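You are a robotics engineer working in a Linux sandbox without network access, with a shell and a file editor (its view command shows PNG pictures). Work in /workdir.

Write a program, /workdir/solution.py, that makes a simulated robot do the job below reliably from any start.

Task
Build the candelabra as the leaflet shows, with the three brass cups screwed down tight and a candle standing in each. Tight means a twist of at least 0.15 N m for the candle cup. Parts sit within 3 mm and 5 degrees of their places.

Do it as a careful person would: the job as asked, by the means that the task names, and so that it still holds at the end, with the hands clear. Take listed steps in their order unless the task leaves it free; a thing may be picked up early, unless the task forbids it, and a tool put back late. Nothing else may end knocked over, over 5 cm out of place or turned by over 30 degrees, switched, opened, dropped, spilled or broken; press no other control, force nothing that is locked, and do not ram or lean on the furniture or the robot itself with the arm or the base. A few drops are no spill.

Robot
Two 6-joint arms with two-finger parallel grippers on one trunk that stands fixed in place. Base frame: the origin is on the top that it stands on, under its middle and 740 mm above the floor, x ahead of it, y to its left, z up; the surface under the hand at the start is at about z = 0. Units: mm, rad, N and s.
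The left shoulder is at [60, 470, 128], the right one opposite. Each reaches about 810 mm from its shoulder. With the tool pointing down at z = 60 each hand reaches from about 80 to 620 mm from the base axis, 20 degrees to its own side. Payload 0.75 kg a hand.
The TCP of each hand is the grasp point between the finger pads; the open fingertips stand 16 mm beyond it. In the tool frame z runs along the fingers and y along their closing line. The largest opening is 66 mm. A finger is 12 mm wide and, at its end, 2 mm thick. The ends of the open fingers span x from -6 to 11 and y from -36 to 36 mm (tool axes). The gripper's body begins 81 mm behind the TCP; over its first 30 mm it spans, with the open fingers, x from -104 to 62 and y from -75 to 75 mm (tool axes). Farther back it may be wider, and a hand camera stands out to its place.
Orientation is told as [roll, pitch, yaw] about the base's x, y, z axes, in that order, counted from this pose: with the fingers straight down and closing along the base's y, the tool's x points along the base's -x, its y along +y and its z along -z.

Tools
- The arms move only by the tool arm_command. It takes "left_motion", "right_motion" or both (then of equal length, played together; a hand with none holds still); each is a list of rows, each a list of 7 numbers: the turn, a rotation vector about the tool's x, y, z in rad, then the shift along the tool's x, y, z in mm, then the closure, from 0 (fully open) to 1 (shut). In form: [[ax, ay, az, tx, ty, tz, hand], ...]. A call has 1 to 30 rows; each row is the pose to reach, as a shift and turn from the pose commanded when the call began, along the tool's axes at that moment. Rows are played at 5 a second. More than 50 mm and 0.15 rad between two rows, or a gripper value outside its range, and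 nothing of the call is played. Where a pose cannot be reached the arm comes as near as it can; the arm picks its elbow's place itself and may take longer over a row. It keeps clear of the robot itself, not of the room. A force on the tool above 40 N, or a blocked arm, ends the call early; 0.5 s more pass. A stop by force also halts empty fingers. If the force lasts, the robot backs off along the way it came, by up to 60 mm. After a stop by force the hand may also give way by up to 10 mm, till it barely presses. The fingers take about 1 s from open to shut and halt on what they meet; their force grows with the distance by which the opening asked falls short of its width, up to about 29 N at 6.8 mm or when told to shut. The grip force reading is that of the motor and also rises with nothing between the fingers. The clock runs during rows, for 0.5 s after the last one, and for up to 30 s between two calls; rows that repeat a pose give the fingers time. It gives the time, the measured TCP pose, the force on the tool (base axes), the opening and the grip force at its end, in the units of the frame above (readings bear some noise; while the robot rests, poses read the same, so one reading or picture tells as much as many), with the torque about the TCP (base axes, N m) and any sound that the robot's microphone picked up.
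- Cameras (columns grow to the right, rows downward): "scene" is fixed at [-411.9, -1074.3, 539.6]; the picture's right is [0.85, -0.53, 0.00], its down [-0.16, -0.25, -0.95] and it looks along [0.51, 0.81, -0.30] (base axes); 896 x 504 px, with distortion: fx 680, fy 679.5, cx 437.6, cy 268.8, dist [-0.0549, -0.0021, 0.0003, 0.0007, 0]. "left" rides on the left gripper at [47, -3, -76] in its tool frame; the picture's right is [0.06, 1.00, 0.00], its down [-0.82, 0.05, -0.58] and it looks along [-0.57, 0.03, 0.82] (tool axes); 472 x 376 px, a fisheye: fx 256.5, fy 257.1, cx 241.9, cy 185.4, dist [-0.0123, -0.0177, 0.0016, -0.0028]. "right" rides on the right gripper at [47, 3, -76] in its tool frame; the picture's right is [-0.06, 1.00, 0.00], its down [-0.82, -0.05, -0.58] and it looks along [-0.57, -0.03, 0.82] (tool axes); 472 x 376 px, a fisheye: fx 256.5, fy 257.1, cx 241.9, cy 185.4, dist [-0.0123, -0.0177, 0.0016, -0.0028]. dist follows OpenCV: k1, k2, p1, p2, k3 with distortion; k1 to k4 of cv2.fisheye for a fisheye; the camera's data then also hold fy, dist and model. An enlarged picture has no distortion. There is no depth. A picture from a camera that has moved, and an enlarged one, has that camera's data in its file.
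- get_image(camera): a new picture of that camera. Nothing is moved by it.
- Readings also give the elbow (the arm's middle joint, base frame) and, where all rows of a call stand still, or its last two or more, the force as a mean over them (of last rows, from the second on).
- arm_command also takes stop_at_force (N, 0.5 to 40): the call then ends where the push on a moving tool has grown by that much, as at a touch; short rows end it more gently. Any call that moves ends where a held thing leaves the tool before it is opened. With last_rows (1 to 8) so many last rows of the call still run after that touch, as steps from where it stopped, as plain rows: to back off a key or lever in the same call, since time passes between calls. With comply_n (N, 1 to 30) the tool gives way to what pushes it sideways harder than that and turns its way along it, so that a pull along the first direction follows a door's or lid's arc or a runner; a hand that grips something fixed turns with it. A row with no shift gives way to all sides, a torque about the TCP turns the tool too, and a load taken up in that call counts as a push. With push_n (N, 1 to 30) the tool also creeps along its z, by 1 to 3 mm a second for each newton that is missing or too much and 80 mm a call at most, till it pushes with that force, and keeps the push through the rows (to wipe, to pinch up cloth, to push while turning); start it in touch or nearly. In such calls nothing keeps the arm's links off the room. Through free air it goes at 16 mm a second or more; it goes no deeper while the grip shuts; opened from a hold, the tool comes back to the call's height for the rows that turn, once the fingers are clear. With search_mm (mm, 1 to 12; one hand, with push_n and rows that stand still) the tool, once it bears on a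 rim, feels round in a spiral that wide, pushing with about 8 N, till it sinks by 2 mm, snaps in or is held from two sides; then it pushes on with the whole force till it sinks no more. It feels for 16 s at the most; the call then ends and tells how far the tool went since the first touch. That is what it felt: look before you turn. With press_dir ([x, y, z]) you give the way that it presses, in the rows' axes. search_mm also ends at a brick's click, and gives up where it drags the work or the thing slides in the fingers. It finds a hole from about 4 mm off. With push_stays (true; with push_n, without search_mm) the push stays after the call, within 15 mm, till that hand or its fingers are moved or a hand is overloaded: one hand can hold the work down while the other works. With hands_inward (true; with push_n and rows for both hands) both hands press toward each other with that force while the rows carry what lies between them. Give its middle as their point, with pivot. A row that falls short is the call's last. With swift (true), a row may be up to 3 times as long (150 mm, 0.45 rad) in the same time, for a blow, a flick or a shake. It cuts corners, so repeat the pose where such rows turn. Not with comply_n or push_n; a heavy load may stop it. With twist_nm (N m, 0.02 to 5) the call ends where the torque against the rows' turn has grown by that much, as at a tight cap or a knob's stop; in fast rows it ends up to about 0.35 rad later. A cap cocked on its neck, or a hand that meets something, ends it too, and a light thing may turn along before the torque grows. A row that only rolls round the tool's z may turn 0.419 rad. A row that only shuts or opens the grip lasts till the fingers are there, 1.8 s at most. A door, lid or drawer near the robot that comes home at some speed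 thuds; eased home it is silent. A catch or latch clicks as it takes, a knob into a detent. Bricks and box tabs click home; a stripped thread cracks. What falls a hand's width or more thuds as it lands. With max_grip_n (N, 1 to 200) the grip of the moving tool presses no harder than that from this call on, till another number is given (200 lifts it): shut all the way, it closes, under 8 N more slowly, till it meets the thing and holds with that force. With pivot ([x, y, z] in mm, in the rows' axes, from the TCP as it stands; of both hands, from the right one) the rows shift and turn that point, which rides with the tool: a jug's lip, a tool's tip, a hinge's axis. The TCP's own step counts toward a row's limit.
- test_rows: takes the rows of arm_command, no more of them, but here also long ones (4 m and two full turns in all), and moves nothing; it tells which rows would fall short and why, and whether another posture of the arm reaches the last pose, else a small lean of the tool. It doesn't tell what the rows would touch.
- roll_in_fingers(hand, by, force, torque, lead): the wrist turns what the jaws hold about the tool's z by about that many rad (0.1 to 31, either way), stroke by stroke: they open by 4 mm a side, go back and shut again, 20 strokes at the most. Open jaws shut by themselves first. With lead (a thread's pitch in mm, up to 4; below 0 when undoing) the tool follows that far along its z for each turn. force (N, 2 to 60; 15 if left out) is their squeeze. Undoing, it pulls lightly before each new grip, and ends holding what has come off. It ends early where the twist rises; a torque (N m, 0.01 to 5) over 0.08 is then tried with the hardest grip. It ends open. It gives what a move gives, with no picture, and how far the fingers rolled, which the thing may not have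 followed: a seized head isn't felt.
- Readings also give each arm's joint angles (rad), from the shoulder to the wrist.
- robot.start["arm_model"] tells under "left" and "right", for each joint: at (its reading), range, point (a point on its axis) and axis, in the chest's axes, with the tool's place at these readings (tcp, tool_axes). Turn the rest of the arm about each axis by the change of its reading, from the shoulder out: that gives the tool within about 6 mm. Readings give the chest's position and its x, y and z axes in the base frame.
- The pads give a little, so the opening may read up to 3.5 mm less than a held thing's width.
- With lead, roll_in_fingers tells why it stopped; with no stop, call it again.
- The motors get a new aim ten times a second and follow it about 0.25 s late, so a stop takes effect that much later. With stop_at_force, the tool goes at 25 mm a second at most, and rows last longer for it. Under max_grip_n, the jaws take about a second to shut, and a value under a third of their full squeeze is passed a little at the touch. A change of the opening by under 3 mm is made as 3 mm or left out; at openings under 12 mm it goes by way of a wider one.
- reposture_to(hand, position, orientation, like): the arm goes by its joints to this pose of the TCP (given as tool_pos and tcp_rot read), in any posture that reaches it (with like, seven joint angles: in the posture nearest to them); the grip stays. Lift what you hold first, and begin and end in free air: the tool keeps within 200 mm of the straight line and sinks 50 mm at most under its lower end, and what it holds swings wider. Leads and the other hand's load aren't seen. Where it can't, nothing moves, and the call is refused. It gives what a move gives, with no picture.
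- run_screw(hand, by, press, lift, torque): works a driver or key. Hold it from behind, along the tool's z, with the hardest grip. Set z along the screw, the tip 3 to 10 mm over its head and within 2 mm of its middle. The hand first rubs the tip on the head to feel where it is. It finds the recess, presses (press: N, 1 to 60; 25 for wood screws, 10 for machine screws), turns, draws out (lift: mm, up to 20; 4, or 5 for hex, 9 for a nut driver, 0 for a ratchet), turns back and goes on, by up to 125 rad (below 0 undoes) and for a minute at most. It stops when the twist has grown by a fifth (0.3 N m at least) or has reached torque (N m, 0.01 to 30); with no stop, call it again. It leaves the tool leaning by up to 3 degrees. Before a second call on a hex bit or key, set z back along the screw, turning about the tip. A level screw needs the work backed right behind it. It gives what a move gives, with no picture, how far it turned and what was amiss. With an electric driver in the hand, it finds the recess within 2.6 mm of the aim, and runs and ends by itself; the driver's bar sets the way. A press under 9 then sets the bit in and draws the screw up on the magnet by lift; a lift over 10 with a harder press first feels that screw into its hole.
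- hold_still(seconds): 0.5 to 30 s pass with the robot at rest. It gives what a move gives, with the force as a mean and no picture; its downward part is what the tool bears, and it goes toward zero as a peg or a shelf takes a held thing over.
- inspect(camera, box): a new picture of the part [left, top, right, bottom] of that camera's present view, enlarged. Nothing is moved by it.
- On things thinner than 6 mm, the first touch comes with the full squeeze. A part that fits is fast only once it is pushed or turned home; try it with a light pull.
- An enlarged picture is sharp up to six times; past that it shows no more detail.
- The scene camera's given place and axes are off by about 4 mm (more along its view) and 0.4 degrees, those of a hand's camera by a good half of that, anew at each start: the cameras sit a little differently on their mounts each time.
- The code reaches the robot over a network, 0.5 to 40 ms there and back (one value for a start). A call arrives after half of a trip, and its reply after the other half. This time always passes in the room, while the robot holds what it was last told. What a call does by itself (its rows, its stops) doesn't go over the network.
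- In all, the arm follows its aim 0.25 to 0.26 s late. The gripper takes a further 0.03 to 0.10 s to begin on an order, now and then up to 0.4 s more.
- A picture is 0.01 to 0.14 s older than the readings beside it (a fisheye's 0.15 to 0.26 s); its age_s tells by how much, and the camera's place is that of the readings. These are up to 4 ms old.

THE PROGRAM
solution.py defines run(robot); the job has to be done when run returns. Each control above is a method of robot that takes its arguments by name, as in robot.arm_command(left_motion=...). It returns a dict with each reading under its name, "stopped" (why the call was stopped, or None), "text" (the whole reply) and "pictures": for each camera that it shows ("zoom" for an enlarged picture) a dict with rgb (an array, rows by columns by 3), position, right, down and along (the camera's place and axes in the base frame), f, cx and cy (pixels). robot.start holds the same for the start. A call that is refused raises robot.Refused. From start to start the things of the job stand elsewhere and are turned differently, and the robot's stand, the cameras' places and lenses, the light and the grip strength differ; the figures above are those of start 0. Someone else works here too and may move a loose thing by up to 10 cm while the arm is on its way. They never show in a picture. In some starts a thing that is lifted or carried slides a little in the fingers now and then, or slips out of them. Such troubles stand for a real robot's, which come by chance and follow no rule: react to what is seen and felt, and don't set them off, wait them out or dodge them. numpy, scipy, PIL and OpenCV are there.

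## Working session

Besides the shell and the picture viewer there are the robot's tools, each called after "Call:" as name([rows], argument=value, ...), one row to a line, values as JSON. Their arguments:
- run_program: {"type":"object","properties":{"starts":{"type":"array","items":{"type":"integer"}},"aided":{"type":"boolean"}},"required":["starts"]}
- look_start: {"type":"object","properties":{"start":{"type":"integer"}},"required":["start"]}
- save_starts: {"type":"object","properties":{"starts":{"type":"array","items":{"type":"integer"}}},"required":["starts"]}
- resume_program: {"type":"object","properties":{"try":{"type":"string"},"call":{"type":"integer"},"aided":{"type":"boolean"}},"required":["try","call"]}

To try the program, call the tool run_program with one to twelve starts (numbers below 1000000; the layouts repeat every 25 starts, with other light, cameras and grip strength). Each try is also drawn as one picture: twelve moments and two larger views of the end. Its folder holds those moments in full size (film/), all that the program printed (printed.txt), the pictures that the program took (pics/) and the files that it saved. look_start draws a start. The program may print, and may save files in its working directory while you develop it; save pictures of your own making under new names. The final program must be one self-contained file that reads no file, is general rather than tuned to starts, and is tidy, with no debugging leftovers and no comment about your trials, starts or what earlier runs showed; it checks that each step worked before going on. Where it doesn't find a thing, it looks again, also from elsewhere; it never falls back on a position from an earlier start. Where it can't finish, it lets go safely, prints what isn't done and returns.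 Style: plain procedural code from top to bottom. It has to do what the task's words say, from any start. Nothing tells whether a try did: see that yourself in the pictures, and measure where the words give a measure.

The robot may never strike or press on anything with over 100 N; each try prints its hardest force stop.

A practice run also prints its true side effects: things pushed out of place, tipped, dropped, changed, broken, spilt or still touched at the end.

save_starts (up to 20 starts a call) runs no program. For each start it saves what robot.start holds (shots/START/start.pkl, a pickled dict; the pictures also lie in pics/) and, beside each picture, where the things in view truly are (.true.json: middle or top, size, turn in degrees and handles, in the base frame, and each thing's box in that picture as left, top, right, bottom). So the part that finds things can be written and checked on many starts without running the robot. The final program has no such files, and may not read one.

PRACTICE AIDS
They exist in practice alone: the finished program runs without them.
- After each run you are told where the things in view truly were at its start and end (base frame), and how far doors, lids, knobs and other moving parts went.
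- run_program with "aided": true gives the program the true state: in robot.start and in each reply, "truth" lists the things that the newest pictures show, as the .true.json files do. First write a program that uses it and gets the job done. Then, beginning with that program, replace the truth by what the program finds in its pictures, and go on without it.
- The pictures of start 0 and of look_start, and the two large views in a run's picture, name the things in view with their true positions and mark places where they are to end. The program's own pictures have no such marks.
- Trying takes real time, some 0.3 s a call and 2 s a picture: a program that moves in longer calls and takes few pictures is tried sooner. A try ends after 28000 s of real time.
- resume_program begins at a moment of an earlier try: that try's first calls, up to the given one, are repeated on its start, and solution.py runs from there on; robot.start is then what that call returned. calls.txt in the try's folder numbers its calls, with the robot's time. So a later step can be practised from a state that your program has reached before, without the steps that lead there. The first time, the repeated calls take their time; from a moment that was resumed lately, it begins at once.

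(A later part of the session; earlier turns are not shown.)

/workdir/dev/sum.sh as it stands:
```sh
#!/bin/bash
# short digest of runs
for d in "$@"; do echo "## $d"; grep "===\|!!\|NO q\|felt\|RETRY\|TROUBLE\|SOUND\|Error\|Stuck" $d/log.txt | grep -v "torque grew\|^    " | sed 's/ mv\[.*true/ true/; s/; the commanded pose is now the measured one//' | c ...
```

Call:
run_program(starts=[4,12,7,1], aided=true)

```text
start 4: the program ran to its end; ended at 519 s after 393 calls; force stops 0; side effects: cand pan is still touched; cand cup is still touched; picture: runs/023_start4/film.png
truly, at the start (base frame, mm): candelabra foot middle [238.0, 123.0, 83.0], turned -95.0 degrees; china stem middle [195.0, -200.0, 50.0], turned 180.0 degrees; brass collar middle [217.0, -344.0, 19.0], turned 179.0 degrees; brass arm middle [270.0, -260.0, 42.0], turned -90.0 degrees; drip pan middle [224.0, 482.0, 19.0], turned 175.0 degrees; dinner candle middle [365.0, -235.0, 78.0], turned 180.0 degrees; drip pan middle [198.0, 400.0, 19.0], turned 180.0 degrees; dinner candle middle [365.0, -295.0, 78.0], turned 180.0 degrees; drip pan middle [198.0, 315.0, 19.0], turned 180.0 degrees; dinner candle middle [365.0, -355.0, 78.0], turned 180.0 degrees; candle cup middle [282.0, 485.0, 30.0], turned 180.0 degrees; candle cup middle [282.0, 400.0, 30.0], turned 180.0 degrees; candle cup middle [282.0, 315.0, 30.0], turned 180.0 degrees; leaflet middle [444.0, 337.0, 133.0], turned -93.0 degrees
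truly, at the end (base frame, mm): candelabra foot middle [243.0, 28.0, 90.0], turned -87.0 degrees; china stem middle [243.0, 29.0, 78.0], turned -153.0 degrees; brass collar middle [243.0, 25.0, 122.0], turned -62.0 degrees; brass arm middle [243.0, 24.0, 131.0], turned -171.0 degrees; drip pan middle [156.0, 8.0, 150.0], turned -176.0 degrees; dinner candle middle [365.0, -235.0, 78.0], turned 180.0 degrees; drip pan middle [333.0, 36.0, 149.0], turned 63.0 degrees; dinner candle middle [365.0, -295.0, 78.0], turned 180.0 degrees; drip pan middle [244.0, 21.0, 165.0], turned 40.0 degrees; dinner candle middle [365.0, -355.0, 78.0], turned 180.0 degrees; candle cup middle [282.0, 485.0, 30.0], turned 180.0 degrees; candle cup middle [282.0, 400.0, 30.0], turned 180.0 degrees; candle cup middle [245.0, 18.0, 182.0], turned -84.0 degrees; leaflet middle [444.0, 337.0, 133.0], turned -93.0 degrees
FAILED s_cup Stuck('the cup is not where it was expected')

start 12: the program ran to its end; ended at 997 s after 742 calls; force stops 0; side effects: none; picture: runs/023_start12/film.png
truly, at the start (base frame, mm): candelabra foot middle [319.0, 92.0, 83.0], turned -108.0 degrees; china stem middle [245.0, -250.0, 50.0], turned 180.0 degrees; brass collar middle [249.0, -310.0, 19.0], turned 162.0 degrees; brass arm middle [320.0, -310.0, 42.0], turned -90.0 degrees; drip pan middle [248.0, 435.0, 19.0], turned 180.0 degrees; dinner candle middle [415.0, -285.0, 78.0], turned 180.0 degrees; drip pan middle [248.0, 350.0, 19.0], turned 180.0 degrees; dinner candle middle [415.0, -345.0, 78.0], turned 180.0 degrees; drip pan middle [248.0, 265.0, 19.0], turned 180.0 degrees; dinner candle middle [415.0, -405.0, 78.0], turned 180.0 degrees; candle cup middle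 [332.0, 435.0, 30.0], turned 180.0 degrees; candle cup middle [332.0, 350.0, 30.0], turned 180.0 degrees; candle cup middle [332.0, 265.0, 30.0], turned 180.0 degrees; leaflet middle [616.0, 345.0, 133.0], turned -71.0 degrees
truly, at the end (base frame, mm): candelabra foot middle [267.0, 47.0, 83.0], turned -111.0 degrees; china stem middle [267.0, 46.0, 72.0], turned 105.0 degrees; brass collar middle [268.0, 48.0, 116.0], turned -94.0 degrees; brass arm middle [268.0, 47.0, 125.0], turned 22.0 degrees; drip pan middle [351.0, 80.0, 143.0], turned 152.0 degrees; dinner candle middle [351.0, 80.0, 227.0], turned -55.0 degrees; drip pan middle [184.0, 13.0, 143.0], turned -140.0 degrees; dinner candle middle [268.0, 47.0, 243.0], turned -34.0 degrees; drip pan middle [268.0, 47.0, 159.0], turned -173.0 degrees; dinner candle middle [184.0, 14.0, 227.0], turned -34.0 degrees; candle cup middle [352.0, 80.0, 160.0], turned -65.0 degrees; candle cup middle [184.0, 14.0, 160.0], turned -78.0 degrees; candle cup middle [267.0, 47.0, 176.0], turned -81.0 degrees; jar medallion middle [210.0, 650.0, 16.0], turned -90.0 degrees; leaflet middle [616.0, 345.0, 133.0], turned -71.0 degrees; brass bridge middle [120.0, 650.0, 24.0], turned -90.0 degrees
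DONE

start 7: the program ran to its end; ended at 915 s after 733 calls; force stops 0; side effects: none; picture: runs/023_start7/film.png
truly, at the start (base frame, mm): candelabra foot middle [259.0, 96.0, 83.0], turned -105.0 degrees; china stem middle [245.0, -250.0, 50.0], turned 180.0 degrees; brass collar middle [253.0, -335.0, 19.0], turned -177.0 degrees; brass arm middle [320.0, -310.0, 42.0], turned -90.0 degrees; drip pan middle [272.0, 440.0, 19.0], turned 177.0 degrees; dinner candle middle [415.0, -285.0, 78.0], turned 180.0 degrees; drip pan middle [248.0, 350.0, 19.0], turned 180.0 degrees; dinner candle middle [415.0, -345.0, 78.0], turned 180.0 degrees; drip pan middle [248.0, 265.0, 19.0], turned 180.0 degrees; dinner candle middle [415.0, -405.0, 78.0], turned 180.0 degrees; candle cup middle [332.0, 435.0, 30.0], turned 180.0 degrees; candle cup middle [332.0, 350.0, 30.0], turned 180.0 degrees; candle cup middle [332.0, 265.0, 30.0], turned 180.0 degrees; leaflet middle [597.0, 341.0, 133.0], turned -80.0 degrees
truly, at the end (base frame, mm): candelabra foot middle [271.0, 52.0, 83.0], turned -121.0 degrees; china stem middle [271.0, 51.0, 71.0], turned 94.0 degrees; brass collar middle [271.0, 51.0, 116.0], turned -44.0 degrees; brass arm middle [271.0, 51.0, 125.0], turned -163.0 degrees; drip pan middle [184.0, 26.0, 143.0], turned 22.0 degrees; dinner candle middle [357.0, 77.0, 227.0], turned -45.0 degrees; drip pan middle [357.0, 77.0, 143.0], turned -177.0 degrees; dinner candle middle [417.0, -351.0, 79.0], turned 178.0 degrees; drip pan middle [271.0, 51.0, 159.0], turned 59.0 degrees; dinner candle middle [415.0, -405.0, 78.0], turned 180.0 degrees; candle cup middle [185.0, 25.0, 160.0], turned -93.0 degrees; candle cup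 middle [357.0, 77.0, 160.0], turned -78.0 degrees; candle cup middle [271.0, 52.0, 176.0], turned -96.0 degrees; jar medallion middle [210.0, 650.0, 16.0], turned -90.0 degrees; leaflet middle [597.0, 341.0, 133.0], turned -80.0 degrees
FAILED s_candles Stuck('a candle was not found')

start 1: the program ran to its end; ended at 142 s after 117 calls; force stops 0; side effects: none; picture: runs/023_start1/film.png
truly, at the start (base frame, mm): candelabra foot middle [298.0, 180.0, 83.0], turned -75.0 degrees; china stem middle [245.0, -200.0, 50.0], turned 180.0 degrees; brass collar middle [261.0, -255.0, 19.0], turned -178.0 degrees; brass arm middle [320.0, -260.0, 42.0], turned -90.0 degrees; drip pan middle [269.0, 472.0, 19.0], turned -174.0 degrees; dinner candle middle [415.0, -235.0, 78.0], turned 180.0 degrees; drip pan middle [248.0, 400.0, 19.0], turned 180.0 degrees; dinner candle middle [415.0, -295.0, 78.0], turned 180.0 degrees; drip pan middle [248.0, 315.0, 19.0], turned 180.0 degrees; dinner candle middle [415.0, -355.0, 78.0], turned 180.0 degrees; candle cup middle [332.0, 485.0, 30.0], turned 180.0 degrees; candle cup middle [332.0, 400.0, 30.0], turned 180.0 degrees; candle cup middle [332.0, 315.0, 30.0], turned 180.0 degrees; leaflet middle [571.0, 378.0, 133.0], turned -109.0 degrees
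truly, at the end (base frame, mm): candelabra foot middle [263.0, 41.0, 83.0], turned -91.0 degrees; china stem middle [242.0, -37.0, 25.0], turned 74.0 degrees; brass collar middle [261.0, -255.0, 19.0], turned -178.0 degrees; brass arm middle [320.0, -260.0, 42.0], turned -90.0 degrees; drip pan middle [269.0, 472.0, 19.0], turned -174.0 degrees; dinner candle middle [415.0, -235.0, 78.0], turned 180.0 degrees; drip pan middle [248.0, 400.0, 19.0], turned 180.0 degrees; dinner candle middle [415.0, -295.0, 78.0], turned 180.0 degrees; drip pan middle [248.0, 315.0, 19.0], turned 180.0 degrees; dinner candle middle [415.0, -355.0, 78.0], turned 180.0 degrees; candle cup middle [332.0, 485.0, 30.0], turned 180.0 degrees; candle cup middle [332.0, 400.0, 30.0], turned 180.0 degrees; candle cup middle [332.0, 315.0, 30.0], turned 180.0 degrees; leaflet middle [571.0, 378.0, 133.0], turned -109.0 degrees; jar medallion middle [210.0, 700.0, 16.0], turned -90.0 degrees
FAILED s_stack Stuck('the stem slipped out of the fingers')
```

```bash
cd /workdir; dev/sum.sh runs/023_start{4,12,7,1}; tail -32 runs/023_start1/log.txt | head -14 | cut -c1-190;  sed -n '/=== s_cup/,/Traceback/p' runs/023_start4/log.txt | tail -22 | cut -c1-190
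```

```text
## runs/023_start4
s_find:1.1 SOUND {"right joints allow a turn about the tool's z of": [2.094, -3.84]}
SOUND {"right joints allow a turn about the tool's z of": [2.967, -2.967]}
[41]  see#14 l cup NO q0.17 s5 sh1.0 true[282.0, 315.0, 30.0] tilt0 yaw180.0
[41]  see#15 l cup NO q0.17 s5 sh1.0 true[282.0, 400.0, 30.0] tilt0 yaw180.0
[41]  see#16 l cup NO q0.13 s4 sh1.0 true[282.0, 485.0, 30.0] tilt0 yaw180.0
SOUND {"right joints allow a turn about the tool's z of": [2.967, -2.967]}
SOUND {"right joints allow a turn about the tool's z of": [3.142, -2.793]}
SOUND {"right joints allow a turn about the tool's z of": [2.793, -3.142]}
SOUND {"right joints allow a turn about the tool's z of": [2.094, -3.84]}
SOUND {"right joints allow a turn about the tool's z of": [1.571, -4.538]}
[105]  see#41 r candle NO q0.07 s0 sh0.4 true[365.0, -235.0, 78.0] tilt0 yaw180.0
SOUND {"right joints allow a turn about the tool's z of": [3.84, -2.094]}
SOUND {"right joints allow a turn about the tool's z of": [4.538, -1.571]}
[113]  see#46 r candle NO q0.09 s8 sh1.0 true[365.0, -235.0, 78.0] tilt0 yaw180.0
s_stack:115.7 SOUND {'right_mean force': [4.34, 4.24, 1.32], 'left_mean force': [1.08, -0.45, 0.27], "right joints allow a turn about the tool's
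SOUND {"right joints allow a turn about the tool's z of": [1.396, -4.538]}
SOUND {"right joints allow a turn about the tool's z of": [0.873, -5.061]}
SOUND {"right joints allow a turn about the tool's z of": [0.873, -5.236]}
SOUND {"right joints allow a turn about the tool's z of": [0.873, -5.236]}
SOUND {'right_mean force': [-0.89, 2.07, 4.68], 'left_mean force': [1.02, -0.31, 0.5], "right joints allow a turn about the tool's
SOUND {"right joints allow a turn about the tool's z of": [0.873, -5.061]}
SOUND {"right joints allow a turn about the tool's z of": [2.094, -3.84]}
SOUND {"right joints allow a turn about the tool's z of": [2.094, -4.014]}
SOUND {"right joints allow a turn about the tool's z of": [2.094, -4.014]}
SOUND {"right joints allow a turn about the tool's z of": [2.094, -4.014]}
SOUND {"right joints allow a turn about the tool's z of": [2.094, -4.014]}
SOUND {"right joints allow a turn about the tool's z of": [2.094, -4.014]}
SOUND {"right joints allow a turn about the tool's z of": [1.92, -4.014]}
SOUND {"right joints allow a turn about the tool's z of": [1.92, -4.189]}
SOUND {"right joints allow a turn about the tool's z of": [1.745, -4.189]}
SOUND {"right joints allow a turn about the tool's z of": [1.745, -4.189]}
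SOUND {"right joints allow a turn about the tool's z of": [1.745, -4.189]}
SOUND {'right_mean force': [-0.14, -0.28, 2.48], 'left_mean force': [0.28, -0.09, 0.39], "right joints allow a turn about the tool
SOUND {"right joints allow a turn about the tool's z of": [1.745, -4.189]}
SOUND {'right_mean force': [2.4, 11.6, -1.89], 'left_mean force': [0.11, -0.39, 0.17], "right joints allow a turn about the tool's
SOUND {"right joints allow a turn about the tool's z of": [0.698, -5.236]}
SOUND {"right joints allow a turn about the tool's z of": [0.698, -5.236]}
SOUND {"right joints allow a turn about the tool's z of": [0.698, -5.236]}
SOUND {'right_mean force': [-0.11, 2.82, 9.57], 'left_mean force': [0.08, -0.07, -0.1], "right joints allow a turn about the tool'
SOUND {"right joints allow a turn about the tool's z of": [0.873, -5.236]}
SOUND {"right joints allow a turn about the tool's z of": [2.793, -3.316]}
SOUND {"right joints allow a turn about the tool's z of": [2.967, -3.142]}
SOUND {"right joints allow a turn about the tool's z of": [2.793, -3.142]}
SOUND {"right joints allow a turn about the tool's z of": [2.793, -3.142]}
SOUND {"right joints allow a turn about the tool's z of": [2.793, -3.142]}
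SOUND {"right joints allow a turn about the tool's z of": [2.967, -3.142]}
SOUND {"right joints allow a turn about the tool's z of": [2.793, -3.142]}
SOUND {"right joints allow a turn about the tool's z of": [2.793, -3.142]}
SOUND {"right joints allow a turn about the tool's z of": [2.793, -3.142]}
SOUND {"right joints allow a turn about the tool's z of": [2.793, -3.142]}
SOUND {"right joints allow a turn about the tool's z of": [2.793, -3.142]}
SOUND {"right joints allow a turn about the tool's z of": [2.793, -3.142]}
SOUND {"right joints allow a turn about the tool's z of": [2.793, -3.142]}
SOUND {"right joints allow a turn about the tool's z of": [2.793, -3.142]}
SOUND {"right joints allow a turn about the tool's z of": [2.793, -3.142]}
SOUND {'right_mean force': [-2.44, -6.04, 0.91], 'left_mean force': [0.08, -0.29, 0.08], "right joints allow a turn about the tool
SOUND {"right joints allow a turn about the tool's z of": [2.793, -3.142]}
SOUND {'right_mean force': [1.06, 1.86, -4.95], 'left_mean force': [0.44, -0.07, -0.2], "right joints allow a turn about the tool'
SOUND {"right joints allow a turn about the tool's z of": [4.712, -1.222]}
SOUND {"right joints allow a turn about the tool's z of": [4.712, -1.222]}
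SOUND {"right joints allow a turn about the tool's z of": [4.712, -1.222]}
SOUND {'right_mean force': [2.64, 0.9, 5.46], 'left_mean force': [-0.02, 0.02, 0.23], "right joints allow a turn about the tool's 
[216]  see#83 r arm NO q0.38 s0 sh0.7 true[270.0, -259.0, 42.0] tilt0 yaw-82.0
SOUND {"right joints allow a turn about the tool's z of": [4.712, -1.396]}
SOUND {"right joints allow a turn about the tool's z of": [2.618, -3.491]}
SOUND {"right joints allow a turn about the tool's z of": [2.618, -3.491]}
SOUND {"right joints allow a turn about the tool's z of": [2.618, -3.491]}
SOUND {"right joints allow a turn about the tool's z of": [2.618, -3.491]}
SOUND {"right joints allow a turn about the tool's z of": [2.618, -3.491]}
SOUND {"right joints allow a turn about the tool's z of": [2.618, -3.491]}
SOUND {"right joints allow a turn about the tool's z of": [2.618, -3.491]}
SOUND {"right joints allow a turn about the tool's z of": [2.443, -3.491]}
SOUND {"right joints allow a turn about the tool's z of": [2.618, -3.491]}
SOUND {'right_mean force': [-2.88, -7.85, -0.6], 'left_mean force': [0.02, 0.13, 0.0], "right joints allow a turn about the tool's
SOUND {"right joints allow a turn about the tool's z of": [2.443, -3.491]}
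SOUND {"right joints allow a turn about the tool's z of": [2.967, -2.967]}
s_pans:247.2 [359]  see#144 l arm NO q0.36 s0 sh0.2 true[252.0, 36.0, 125.0] tilt0 yaw-154.0
s_cup:368.4 [517]  see#178 l foot NO q0.08 s1 sh0.9 true[243.0, 29.0, 89.0] tilt7 yaw-87.0
[517]  see#179 l arm NO q0.12 s0 sh0.7 true[244.0, 24.0, 131.0] tilt7 yaw-171.0
[517]  see#180 l cup NO q0.07 s1 sh0.9 true[245.0, 18.0, 182.0] tilt7 yaw-84.0
[517]  see#181 l cup NO q0.22 s13 sh1.0 true[245.0, 18.0, 182.0] tilt7 yaw-84.0
[517]  see#182 l cup NO q0.29 s5 sh1.0 true[245.0, 18.0, 182.0] tilt7 yaw-84.0
<run_path>.Stuck: the cup is not where it was expected

22.2 22.2 21.8 22.2 21.8 21.7 21.4 21.8 
## runs/023_start12
s_find:1.1 SOUND {"right joints allow a turn about the tool's z of": [2.094, -3.84]}
SOUND {"right joints allow a turn about the tool's z of": [2.967, -2.967]}
[43]  see#14 l cup NO q0.19 s4 sh1.0 true[332.0, 350.0, 30.0] tilt0 yaw180.0
[43]  see#15 l cup NO q0.17 s3 sh1.0 true[332.0, 265.0, 30.0] tilt0 yaw180.0
[43]  see#16 l cup NO q0.16 s3 sh1.0 true[332.0, 435.0, 30.0] tilt0 yaw180.0
SOUND {"right joints allow a turn about the tool's z of": [2.967, -2.967]}
SOUND {"right joints allow a turn about the tool's z of": [3.142, -2.793]}
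SOUND {"right joints allow a turn about the tool's z of": [2.793, -3.142]}
SOUND {"right joints allow a turn about the tool's z of": [1.92, -4.014]}
[99]  see#35 r candle NO q0.42 s0 sh1.0 true[415.0, -345.0, 78.0] tilt0 yaw180.0
[99]  see#36 r candle NO q0.42 s0 sh1.0 true[415.0, -345.0, 78.0] tilt0 yaw180.0
[99]  see#37 r candle NO q0.38 s0 sh1.0 true[415.0, -405.0, 78.0] tilt0 yaw180.0
[99]  see#38 r candle NO q0.38 s0 sh1.0 true[415.0, -405.0, 78.0] tilt0 yaw180.0
[99]  see#39 r candle NO q0.39 s1 sh1.0 true[415.0, -285.0, 78.0] tilt0 yaw180.0
[99]  see#40 r candle NO q0.39 s0 sh1.0 true[415.0, -285.0, 78.0] tilt0 yaw180.0
[99]  see#41 r candle NO q0.37 s4 sh1.0 true[415.0, -285.0, 78.0] tilt0 yaw180.0
[99]  see#42 r candle NO q0.36 s4 sh1.0 true[415.0, -285.0, 78.0] tilt0 yaw180.0
[99]  see#43 r candle NO q0.17 s7 sh1.0 true[415.0, -285.0, 78.0] tilt0 yaw180.0
[99]  see#44 r candle NO q0.16 s7 sh1.0 true[415.0, -285.0, 78.0] tilt0 yaw180.0
[99]  see#45 r candle NO q0.43 s12 sh1.0 true[415.0, -285.0, 78.0] tilt0 yaw180.0
[99]  see#46 r candle NO q0.43 s12 sh1.0 true[415.0, -285.0, 78.0] tilt0 yaw180.0
[99]  see#47 r candle NO q0.15 s1 sh1.0 true[415.0, -285.0, 78.0] tilt0 yaw180.0
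[99]  see#48 r candle NO q0.14 s1 sh1.0 true[415.0, -285.0, 78.0] tilt0 yaw180.0
[99]  see#49 r candle NO q0.37 s13 sh1.0 true[415.0, -285.0, 78.0] tilt0 yaw180.0
[99]  see#50 r candle NO q0.38 s13 sh1.0 true[415.0, -285.0, 78.0] tilt0 yaw180.0
[99]  see#51 r candle NO q0.16 s2 sh1.0 true[415.0, -285.0, 78.0] tilt0 yaw180.0
[99]  see#52 r candle NO q0.12 s1 sh1.0 true[415.0, -285.0, 78.0] tilt0 yaw180.0
[99]  see#53 r candle NO q0.07 s1 sh1.0 true[415.0, -285.0, 78.0] tilt0 yaw180.0
[99]  see#54 r candle NO q0.07 s1 sh1.0 true[415.0, -285.0, 78.0] tilt0 yaw180.0
SOUND {"right joints allow a turn about the tool's z of": [2.094, -3.84]}
SOUND {"right joints allow a turn about the tool's z of": [1.571, -4.363]}
SOUND {"right joints allow a turn about the tool's z of": [3.84, -2.094]}
SOUND {"right joints allow a turn about the tool's z of": [4.363, -1.571]}
[125]  see#70 r candle NO q0.09 s3 sh1.0 true[415.0, -285.0, 78.0] tilt0 yaw180.0
s_stack:127.2 SOUND {'right_mean force': [5.29, 3.21, 1.05], 'left_mean force': [0.84, -0.49, 0.37], "right joints allow a turn about the tool's
SOUND {"right joints allow a turn about the tool's z of": [5.061, -0.873]}
SOUND {"right joints allow a turn about the tool's z of": [5.061, -0.873]}
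SOUND {"right joints allow a turn about the tool's z of": [5.061, -0.873]}
SOUND {'right_mean force': [-0.58, -0.63, 3.68], 'left_mean force': [0.45, -0.26, 0.53], "right joints allow a turn about the tool
SOUND {"right joints allow a turn about the tool's z of": [5.061, -0.873]}
SOUND {"right joints allow a turn about the tool's z of": [2.269, -3.665]}
SOUND {"right joints allow a turn about the tool's z of": [2.269, -3.665]}
SOUND {"right joints allow a turn about the tool's z of": [2.269, -3.665]}
SOUND {"right joints allow a turn about the tool's z of": [2.269, -3.665]}
SOUND {"right joints allow a turn about the tool's z of": [2.269, -3.665]}
SOUND {"right joints allow a turn about the tool's z of": [2.269, -3.665]}
SOUND {"right joints allow a turn about the tool's z of": [2.269, -3.665]}
SOUND {"right joints allow a turn about the tool's z of": [2.269, -3.665]}
SOUND {"right joints allow a turn about the tool's z of": [2.269, -3.665]}
SOUND {"right joints allow a turn about the tool's z of": [2.269, -3.665]}
SOUND {"right joints allow a turn about the tool's z of": [2.269, -3.665]}
SOUND {"right joints allow a turn about the tool's z of": [2.269, -3.84]}
SOUND {"right joints allow a turn about the tool's z of": [2.094, -3.84]}
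SOUND {"right joints allow a turn about the tool's z of": [2.094, -3.84]}
SOUND {"right joints allow a turn about the tool's z of": [2.094, -4.014]}
SOUND {'right_mean force': [0.41, 1.38, 0.6], 'left_mean force': [0.3, -0.32, 0.01], "right joints allow a turn about the tool's z
SOUND {"right joints allow a turn about the tool's z of": [2.094, -3.84]}
SOUND {'right_mean force': [3.57, 11.79, -2.68], 'left_mean force': [0.17, -0.17, 0.26], "right joints allow a turn about the tool
SOUND {"right joints allow a turn about the tool's z of": [1.047, -4.887]}
SOUND {"right joints allow a turn about the tool's z of": [1.047, -4.887]}
SOUND {"right joints allow a turn about the tool's z of": [1.047, -5.061]}
SOUND {'right_mean force': [-0.78, 0.18, 5.24], 'left_mean force': [0.12, -0.22, 0.2], "right joints allow a turn about the tool's
SOUND {"right joints allow a turn about the tool's z of": [1.047, -4.887]}
SOUND {"right joints allow a turn about the tool's z of": [2.967, -2.967]}
SOUND {"right joints allow a turn about the tool's z of": [2.967, -2.967]}
SOUND {"right joints allow a turn about the tool's z of": [2.967, -2.967]}
SOUND {"right joints allow a turn about the tool's z of": [2.967, -2.967]}
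SOUND {"right joints allow a turn about the tool's z of": [2.967, -2.967]}
SOUND {"right joints allow a turn about the tool's z of": [2.967, -2.967]}
SOUND {"right joints allow a turn about the tool's z of": [2.967, -2.967]}
SOUND {"right joints allow a turn about the tool's z of": [2.967, -2.967]}
SOUND {"right joints allow a turn about the tool's z of": [2.967, -2.967]}
SOUND {"right joints allow a turn about the tool's z of": [2.967, -2.967]}
SOUND {"right joints allow a turn about the tool's z of": [2.967, -2.967]}
SOUND {"right joints allow a turn about the tool's z of": [2.967, -2.967]}
SOUND {"right joints allow a turn about the tool's z of": [2.967, -2.967]}
SOUND {"right joints allow a turn about the tool's z of": [2.967, -2.967]}
SOUND {'right_mean force': [2.11, 4.84, 1.53], 'left_mean force': [0.19, -0.14, 0.18], "right joints allow a turn about the tool's
SOUND {"right joints allow a turn about the tool's z of": [2.967, -2.967]}
SOUND {'right_mean force': [-0.72, -2.08, -1.12], 'left_mean force': [-0.1, -0.06, 0.0], "right joints allow a turn about the tool
SOUND {"right joints allow a turn about the tool's z of": [1.047, -4.887]}
SOUND {"right joints allow a turn about the tool's z of": [0.873, -5.061]}
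SOUND {"right joints allow a turn about the tool's z of": [0.873, -5.061]}
SOUND {"right joints allow a turn about the tool's z of": [0.873, -5.061]}
SOUND {'right_mean force': [0.01, 0.92, 3.82], 'left_mean force': [0.15, -0.17, 0.04], "right joints allow a turn about the tool's
SOUND {"right joints allow a turn about the tool's z of": [0.873, -5.061]}
SOUND {"right joints allow a turn about the tool's z of": [2.618, -3.316]}
SOUND {"right joints allow a turn about the tool's z of": [2.618, -3.316]}
SOUND {"right joints allow a turn about the tool's z of": [2.618, -3.316]}
SOUND {"right joints allow a turn about the tool's z of": [2.618, -3.316]}
SOUND {"right joints allow a turn about the tool's z of": [2.618, -3.316]}
SOUND {"right joints allow a turn about the tool's z of": [2.618, -3.316]}
SOUND {"right joints allow a turn about the tool's z of": [2.618, -3.316]}
SOUND {"right joints allow a turn about the tool's z of": [2.618, -3.316]}
SOUND {"right joints allow a turn about the tool's z of": [2.618, -3.316]}
SOUND {"right joints allow a turn about the tool's z of": [2.618, -3.316]}
SOUND {"right joints allow a turn about the tool's z of": [2.618, -3.316]}
SOUND {'right_mean force': [1.29, 3.59, 1.73], 'left_mean force': [-0.22, -0.09, -0.02], "right joints allow a turn about the tool
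SOUND {"right joints allow a turn about the tool's z of": [2.618, -3.316]}
SOUND {"right joints allow a turn about the tool's z of": [2.967, -2.967]}
< truncated lines 189-367 >
...rn about the tool's z of": [2.443, -3.491]}
SOUND {"right joints allow a turn about the tool's z of": [2.443, -3.491]}
SOUND {"right joints allow a turn about the tool's z of": [2.443, -3.491]}
SOUND {"right joints allow a turn about the tool's z of": [2.443, -3.491]}
SOUND {"right joints allow a turn about the tool's z of": [2.443, -3.491]}
SOUND {"right joints allow a turn about the tool's z of": [2.443, -3.491]}
SOUND {'left_mean force': [0.01, -0.32, -0.11], 'right_mean force': [0.85, 2.02, 0.92], "right joints allow a turn about the tool'
SOUND {"right joints allow a turn about the tool's z of": [2.443, -3.491]}
SOUND {"right joints allow a turn about the tool's z of": [2.967, -2.967]}
s_pans:252.5 s_cup:372.8 [509] felt [0.0, 0.0, 0.01, 0.21, 0.32, 0.33] 1.8216405092864507
s_cups:514.3 [655] felt [0.0, 0.0, -0.0, 0.25, 0.31, 0.31] 1.725312820886409
[796] felt [0.0, 0.0, 0.2, 0.25, 0.2, 0.25, 0.13, 0.04, 0.06, 0.08, 0.16, 0.23, 0.29, 0.28] 1.5676743971346512
s_candles:807.7 SOUND {'left_mean force': [4.08, -1.1, 2.9], 'right_mean force': [-0.12, 0.02, 0.22], "right joints allow a turn about the tool's 
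SOUND {"right joints allow a turn about the tool's z of": [0.698, -5.236]}
SOUND {"right joints allow a turn about the tool's z of": [0.698, -5.236]}
SOUND {"right joints allow a turn about the tool's z of": [0.698, -5.236]}
SOUND {"right joints allow a turn about the tool's z of": [0.698, -5.236]}
SOUND {'left_mean force': [2.13, -0.56, 1.58], 'right_mean force': [7.36, 8.29, -0.88], "right joints allow a turn about the tool'
SOUND {"right joints allow a turn about the tool's z of": [0.698, -5.236]}
SOUND {"right joints allow a turn about the tool's z of": [2.443, -3.491]}
SOUND {"right joints allow a turn about the tool's z of": [2.967, -2.967]}
SOUND {"right joints allow a turn about the tool's z of": [2.967, -3.142]}
SOUND {"right joints allow a turn about the tool's z of": [2.967, -3.142]}
SOUND {"right joints allow a turn about the tool's z of": [2.967, -3.142]}
SOUND {"right joints allow a turn about the tool's z of": [2.967, -3.142]}
SOUND {"right joints allow a turn about the tool's z of": [2.967, -3.142]}
SOUND {"right joints allow a turn about the tool's z of": [2.967, -3.142]}
SOUND {"right joints allow a turn about the tool's z of": [2.967, -3.142]}
SOUND {"right joints allow a turn about the tool's z of": [2.967, -3.142]}
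SOUND {"right joints allow a turn about the tool's z of": [2.967, -3.142]}
SOUND {"right joints allow a turn about the tool's z of": [2.967, -3.142]}
SOUND {"right joints allow a turn about the tool's z of": [2.967, -3.142]}
[847] RETRY
SOUND {"right joints allow a turn about the tool's z of": [2.967, -3.142]}
SOUND {"right joints allow a turn about the tool's z of": [2.967, -3.142]}
SOUND {"right joints allow a turn about the tool's z of": [2.967, -3.142]}
SOUND {"right joints allow a turn about the tool's z of": [2.967, -3.142]}
SOUND {"right joints allow a turn about the tool's z of": [2.967, -3.142]}
SOUND {"right joints allow a turn about the tool's z of": [2.967, -3.142]}
SOUND {"right joints allow a turn about the tool's z of": [2.967, -3.142]}
SOUND {"right joints allow a turn about the tool's z of": [2.967, -3.142]}
SOUND {"right joints allow a turn about the tool's z of": [2.967, -3.142]}
SOUND {"right joints allow a turn about the tool's z of": [2.967, -3.142]}
SOUND {"right joints allow a turn about the tool's z of": [2.967, -3.142]}
SOUND {'left_mean force': [0.26, -0.08, 0.27], 'right_mean force': [-1.02, -2.21, -0.85], "right joints allow a turn about the too
SOUND {"right joints allow a turn about the tool's z of": [2.967, -3.142]}
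SOUND {'left_mean force': [0.47, 0.06, -0.11], 'right_mean force': [1.77, 2.54, 1.79], "right joints allow a turn about the tool's
SOUND {"right joints allow a turn about the tool's z of": [1.047, -4.887]}
SOUND {"right joints allow a turn about the tool's z of": [0.873, -5.061]}
[876]  see#288 r candle NO q0.09 s4 sh1.0 true[417.0, -351.0, 79.0] tilt6 yaw178.0
[876]  see#289 r candle NO q0.10 s2 sh1.0 true[417.0, -351.0, 79.0] tilt6 yaw178.0
[876]  see#290 r candle NO q0.46 s5 sh0.7 true[417.0, -351.0, 79.0] tilt6 yaw178.0
[876] TROUBLE the candle is not where it was expected
SOUND {'left_mean force': [0.35, -0.16, 0.31], 'right_mean force': [-0.39, 0.13, 2.26], "right joints allow a turn about the tool'
SOUND {"right joints allow a turn about the tool's z of": [0.873, -5.061]}
SOUND {"right joints allow a turn about the tool's z of": [2.094, -3.84]}
[883]  see#291 r candle NO q0.41 s1 sh0.9 true[415.0, -405.0, 78.0] tilt0 yaw180.0
[883]  see#292 r candle NO q0.18 s1 sh1.0 true[417.0, -351.0, 79.0] tilt6 yaw178.0
[883]  see#293 r candle NO q0.19 s1 sh1.0 true[417.0, -351.0, 79.0] tilt6 yaw178.0
[883]  see#294 r candle NO q0.16 s1 sh1.0 true[417.0, -351.0, 79.0] tilt6 yaw178.0
[883]  see#295 r candle NO q0.16 s2 sh1.0 true[417.0, -351.0, 79.0] tilt6 yaw178.0
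[883]  see#296 r candle NO q0.10 s0 sh1.0 true[417.0, -351.0, 79.0] tilt6 yaw178.0
[883]  see#297 r candle NO q0.09 s0 sh1.0 true[417.0, -351.0, 79.0] tilt6 yaw178.0
[883]  see#298 r candle NO q0.15 s4 sh1.0 true[417.0, -351.0, 79.0] tilt6 yaw178.0
[883]  see#299 r candle NO q0.16 s4 sh1.0 true[417.0, -351.0, 79.0] tilt6 yaw178.0
[883]  see#300 r candle NO q0.11 s5 sh1.0 true[417.0, -351.0, 79.0] tilt6 yaw178.0
[883]  see#301 r candle NO q0.12 s4 sh1.0 true[417.0, -351.0, 79.0] tilt6 yaw178.0
SOUND {"right joints allow a turn about the tool's z of": [2.094, -3.84]}
[888]  see#302 r candle NO q0.18 s2 sh1.0 true[415.0, -405.0, 78.0] tilt0 yaw180.0
[888]  see#303 r candle NO q0.22 s0 sh1.0 true[417.0, -351.0, 79.0] tilt6 yaw178.0
[888]  see#304 r candle NO q0.23 s1 sh1.0 true[417.0, -351.0, 79.0] tilt6 yaw178.0
[888]  see#305 r candle NO q0.21 s2 sh1.0 true[417.0, -351.0, 79.0] tilt6 yaw178.0
[888]  see#306 r candle NO q0.24 s0 sh1.0 true[417.0, -351.0, 79.0] tilt6 yaw178.0
[888]  see#307 r candle NO q0.21 s2 sh1.0 true[417.0, -351.0, 79.0] tilt6 yaw178.0
[888]  see#308 r candle NO q0.25 s2 sh1.0 true[417.0, -351.0, 79.0] tilt6 yaw178.0
SOUND {"right joints allow a turn about the tool's z of": [3.84, -2.094]}
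[895]  see#309 r candle NO q0.11 s3 sh1.0 true[415.0, -405.0, 78.0] tilt0 yaw180.0
[895]  see#311 r candle NO q0.21 s0 sh1.0 true[417.0, -351.0, 79.0] tilt6 yaw178.0
[895]  see#312 r candle NO q0.21 s0 sh1.0 true[417.0, -351.0, 79.0] tilt6 yaw178.0
[895]  see#314 r candle NO q0.38 s0 sh0.8 true[415.0, -405.0, 78.0] tilt0 yaw180.0
[895]  see#315 r candle NO q0.37 s1 sh0.9 true[415.0, -405.0, 78.0] tilt0 yaw180.0
[895]  see#316 r candle NO q0.18 s1 sh1.0 true[417.0, -351.0, 79.0] tilt6 yaw178.0
[895]  see#317 r candle NO q0.16 s0 sh1.0 true[417.0, -351.0, 79.0] tilt6 yaw178.0
SOUND {"right joints allow a turn about the tool's z of": [3.84, -2.094]}
[900]  see#318 r candle NO q0.03 s0 sh1.0 true[415.0, -405.0, 78.0] tilt0 yaw180.0
[900]  see#319 r candle NO q0.12 s1 sh1.0 true[417.0, -351.0, 79.0] tilt6 yaw178.0
[900]  see#320 r candle NO q0.17 s0 sh1.0 true[417.0, -351.0, 79.0] tilt6 yaw178.0
[900]  see#321 r candle NO q0.10 s2 sh1.0 true[415.0, -405.0, 78.0] tilt0 yaw180.0
[900]  see#322 r candle NO q0.10 s2 sh1.0 true[415.0, -405.0, 78.0] tilt0 yaw180.0
[900]  see#323 r candle NO q0.13 s1 sh1.0 true[417.0, -351.0, 79.0] tilt6 yaw178.0
[900]  see#324 r candle NO q0.15 s0 sh1.0 true[417.0, -351.0, 79.0] tilt6 yaw178.0
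[900]  see#325 r candle NO q0.06 s1 sh1.0 true[417.0, -351.0, 79.0] tilt6 yaw178.0
[900]  see#326 r candle NO q0.07 s1 sh1.0 true[417.0, -351.0, 79.0] tilt6 yaw178.0
[900]  see#327 r candle NO q0.05 s2 sh1.0 true[417.0, -351.0, 79.0] tilt6 yaw178.0
[900]  see#328 r candle NO q0.06 s1 sh1.0 true[417.0, -351.0, 79.0] tilt6 yaw178.0
SOUND {"right joints allow a turn about the tool's z of": [2.094, -3.84]}
[908]  see#329 r candle NO q0.28 s0 sh1.0 true[415.0, -405.0, 78.0] tilt0 yaw180.0
[908]  see#330 r candle NO q0.19 s1 sh1.0 true[417.0, -351.0, 79.0] tilt6 yaw178.0
[908]  see#331 r candle NO q0.23 s1 sh1.0 true[417.0, -351.0, 79.0] tilt6 yaw178.0
[908]  see#332 r candle NO q0.23 s0 sh1.0 true[417.0, -351.0, 79.0] tilt6 yaw178.0
[908]  see#333 r candle NO q0.22 s0 sh1.0 true[417.0, -351.0, 79.0] tilt6 yaw178.0
SOUND {"right joints allow a turn about the tool's z of": [2.094, -3.84]}
[912]  see#335 r candle NO q0.44 s2 sh0.8 true[415.0, -405.0, 78.0] tilt0 yaw180.0
[912]  see#336 r candle NO q0.20 s0 sh1.0 true[417.0, -351.0, 79.0] tilt6 yaw178.0
[912]  see#337 r candle NO q0.16 s1 sh1.0 true[417.0, -351.0, 79.0] tilt6 yaw178.0
[912]  see#338 r candle NO q0.13 s2 sh1.0 true[417.0, -351.0, 79.0] tilt6 yaw178.0
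[912]  see#339 r candle NO q0.21 s3 sh1.0 true[417.0, -351.0, 79.0] tilt6 yaw178.0
[912]  see#340 r candle NO q0.10 s0 sh1.0 true[417.0, -351.0, 79.0] tilt6 yaw178.0
[912]  see#341 r candle NO q0.13 s0 sh1.0 true[417.0, -351.0, 79.0] tilt6 yaw178.0
[912]  see#342 r candle NO q0.15 s3 sh1.0 true[417.0, -351.0, 79.0] tilt6 yaw178.0
[912]  see#343 r candle NO q0.12 s2 sh1.0 true[417.0, -351.0, 79.0] tilt6 yaw178.0
<run_path>.Stuck: the candle is not where it was expected
<run_path>.Stuck: a candle was not found

33.1 31.6 32.9 33.3 33.7 32.4 33.1 33.0 33.0 33.0 33.2 
## runs/023_start1
s_find:1.1 SOUND {"right joints allow a turn about the tool's z of": [2.094, -4.014]}
SOUND {"right joints allow a turn about the tool's z of": [2.967, -2.967]}
[43]  see#14 l cup NO q0.17 s6 sh1.0 true[332.0, 315.0, 30.0] tilt0 yaw180.0
[43]  see#15 l cup NO q0.17 s5 sh1.0 true[332.0, 400.0, 30.0] tilt0 yaw180.0
[43]  see#16 l cup NO q0.16 s4 sh1.0 true[332.0, 485.0, 30.0] tilt0 yaw180.0
SOUND {"right joints allow a turn about the tool's z of": [2.967, -2.967]}
SOUND {"right joints allow a turn about the tool's z of": [3.142, -2.793]}
SOUND {"right joints allow a turn about the tool's z of": [2.793, -3.142]}
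SOUND {"right joints allow a turn about the tool's z of": [1.92, -4.014]}
[99]  see#36 r candle NO q0.42 s0 sh1.0 true[415.0, -355.0, 78.0] tilt0 yaw180.0
[99]  see#37 r candle NO q0.42 s0 sh1.0 true[415.0, -355.0, 78.0] tilt0 yaw180.0
[99]  see#38 r candle NO q0.43 s0 sh1.0 true[415.0, -295.0, 78.0] tilt0 yaw180.0
[99]  see#39 r candle NO q0.43 s0 sh1.0 true[415.0, -295.0, 78.0] tilt0 yaw180.0
[99]  see#40 r candle NO q0.40 s1 sh1.0 true[415.0, -235.0, 78.0] tilt0 yaw180.0
[99]  see#41 r candle NO q0.13 s0 sh1.0 true[415.0, -235.0, 78.0] tilt0 yaw180.0
[99]  see#43 r candle NO q0.37 s4 sh1.0 true[415.0, -295.0, 78.0] tilt0 yaw180.0
[99]  see#44 r candle NO q0.33 s2 sh1.0 true[415.0, -295.0, 78.0] tilt0 yaw180.0
[99]  see#45 r candle NO q0.05 s0 sh1.0 true[415.0, -355.0, 78.0] tilt0 yaw180.0
[99]  see#46 r candle NO q0.05 s0 sh1.0 true[415.0, -355.0, 78.0] tilt0 yaw180.0
[99]  see#47 r candle NO q0.15 s0 sh1.0 true[415.0, -235.0, 78.0] tilt0 yaw180.0
[99]  see#48 r candle NO q0.15 s0 sh1.0 true[415.0, -235.0, 78.0] tilt0 yaw180.0
SOUND {"right joints allow a turn about the tool's z of": [2.094, -3.84]}
SOUND {"right joints allow a turn about the tool's z of": [1.571, -4.363]}
SOUND {"right joints allow a turn about the tool's z of": [3.84, -2.094]}
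SOUND {"right joints allow a turn about the tool's z of": [4.538, -1.571]}
s_stack:125.3 SOUND {"right joints allow a turn about the tool's z of": [4.538, -1.571], 'right_mean force': [5.74, 4.66, 2.16], 'left_mean forc
SOUND {"right joints allow a turn about the tool's z of": [4.887, -1.047]}
SOUND {"right joints allow a turn about the tool's z of": [5.061, -1.047]}
SOUND {"right joints allow a turn about the tool's z of": [5.061, -1.047]}
SOUND {"right joints allow a turn about the tool's z of": [5.061, -1.047], 'right_mean force': [2.94, 0.17, 4.36], 'left_mean forc
SOUND {"right joints allow a turn about the tool's z of": [4.887, -1.047]}
SOUND {"right joints allow a turn about the tool's z of": [4.538, -1.396], 'stopped in row 7 (right hand)': 'the held thing left t
[142] !! stopped in row 7 (right hand): the held thing left the tool | 
<run_path>.Stuck: the stem slipped out of the fingers

22.2 21.7 
    fit_part(right, stem, foot, UP * 34, 132, SPINS)
    ~~~~~~~~^^^^^^^^^^^^^^^^^^^^^^^^^^^^^^^^^^^^^^^^
  File "solution.py", line 1399, in fit_part
    lower_onto(hand, thing, host, seat, tip, spins)
    ~~~~~~~~~~^^^^^^^^^^^^^^^^^^^^^^^^^^^^^^^^^^^^^
  File "solution.py", line 1280, in lower_onto
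    travel(hand, joints_for(hand, tcp - tool[:, 0] * {'pan': 42, 'cup': 15}.get(thing['kind'], 0), tool))
    ~~~~~~^^^^^^^^^^^^^^^^^^^^^^^^^^^^^^^^^^^^^^^^^^^^^^^^^^^^^^^^^^^^^^^^^^^^^^^^^^^^^^^^^^^^^^^^^^^^^^^
  File "solution.py", line 882, in travel
    if not follow(hand, way + [goal], 40) and hand['reply']['stopped']:
           ~~~~~~^^^^^^^^^^^^^^^^^^^^^^^^
  File "solution.py", line 801, in follow
    done = send(hand, [chain(side, [np.interp(s, way_along, column) for column in fine.T])[:2] for s in stops[1:]], **options)
  File "solution.py", line 772, in send
[431]    home [ 0.1 -0.4  0. ] [-0.   0.2 -0. ]
[456]  see#172 l foot ok q0.87 s1 sh1.0 mv[ 1.2  0.6 -0.4][ 0. -0. -0.] d253 err[3.2 0.9 0.1] true[252.0, 36.0, 83.0] tilt0 yaw-73.0
[456]  see#173 l arm ok q0.57 s0 sh0.6 mv[-0.1 -0.   0.1][-0.  -0.5  0.7] d137 err[ 2.   1.7 -0.1] true[252.0, 36.0, 125.0] tilt0 yaw-157.0
[456]  see#174 l cup ok q0.94 s3 sh1.0 mv[ 0.1  0.9 -3.4][-0.1  0.   0. ] d98 err[ 2.2  1.5 -1.5] true[252.0, 36.0, 178.0] tilt0 yaw101.0
[456] placed cup [-0.3 -0.5  2.9] [-0.  -0.1]
[456]    home [-0.1  0.  -1. ] [-0.1 -0.1 -0. ]
[484]  see#175 l foot ok q0.89 s2 sh1.0 mv[-3.5  0.2 -0.5][ 0.1 -0.1 -0.1] d251 err[-1.7  1.9  0.1] true[256.0, 35.0, 83.0] tilt0 yaw-77.0
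[484]  see#176 l arm ok q0.66 s1 sh0.5 mv[-0.1  0.1  0.3][-0.  -2.1  3. ] d135 err[ 0.6  1.7 -0.1] true[256.0, 35.0, 125.0] tilt0 yaw-161.0
[484]  see#177 l cup ok q0.94 s3 sh1.0 mv[-0.2  0.  -2.4][-0.1  0.1  0.1] d98 err[ 0.8  1.6 -0.5] true[256.0, 35.0, 177.0] tilt0 yaw165.0
[484] placed cup [-0.2 -0.6  1.7] [ 0.  -0.1]
[484]    home [ 1.1 -0.  -0.1] [-0.   0.1 -0. ]
[487]    home [-1.9  0.7  0. ] [-0.1 -0.5 -0. ]
[488]    home [-0.5 -0.7 -0. ] [ 0.2 -0.1  0. ]
[488]    home [0.7 1.  0.1] [-0.3  0.3 -0. ]
[489]    home [ 0.4  0.9 -0.1] [-0.3  0.2 -0. ]
[490]    home [ 0.3  0.8 -0.1] [-0.2  0.2 -0. ]
[517]  see#178 l foot NO q0.08 s1 sh0.9 mv[ 1.6 -1.8 -1.6][0.1 0.  0. ] d251 err[14.   6.9 -5.9] true[243.0, 29.0, 89.0] tilt7 yaw-87.0
[517]  see#179 l arm NO q0.12 s0 sh0.7 mv[ 1.4  0.2 -0. ][-0.  -0.1  0.3] d135 err[12.8 12.2 -6.2] true[244.0, 24.0, 131.0] tilt7 yaw-171.0
[517]  see#180 l cup NO q0.07 s1 sh0.9 mv[ 1.7 -1.2  0.5][-0.1 -0.  -0. ] d100 err[11.9 17.9 -5.5] true[245.0, 18.0, 182.0] tilt7 yaw-84.0
[517]  see#181 l cup NO q0.22 s13 sh1.0 mv[  8.5 -11.5 -10.4][-0.2 -0.1 -0.1] d93 err[11.9 17.9 -5.5] true[245.0, 18.0, 182.0] tilt7 yaw-84.0
[517]  see#182 l cup NO q0.29 s5 sh1.0 mv[ 10.1 -14.6  -4. ][-0.1  0.   0. ] d100 err[11.9 17.9 -5.5] true[245.0, 18.0, 182.0] tilt7 yaw-84.0
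Traceback (most recent call last):
```

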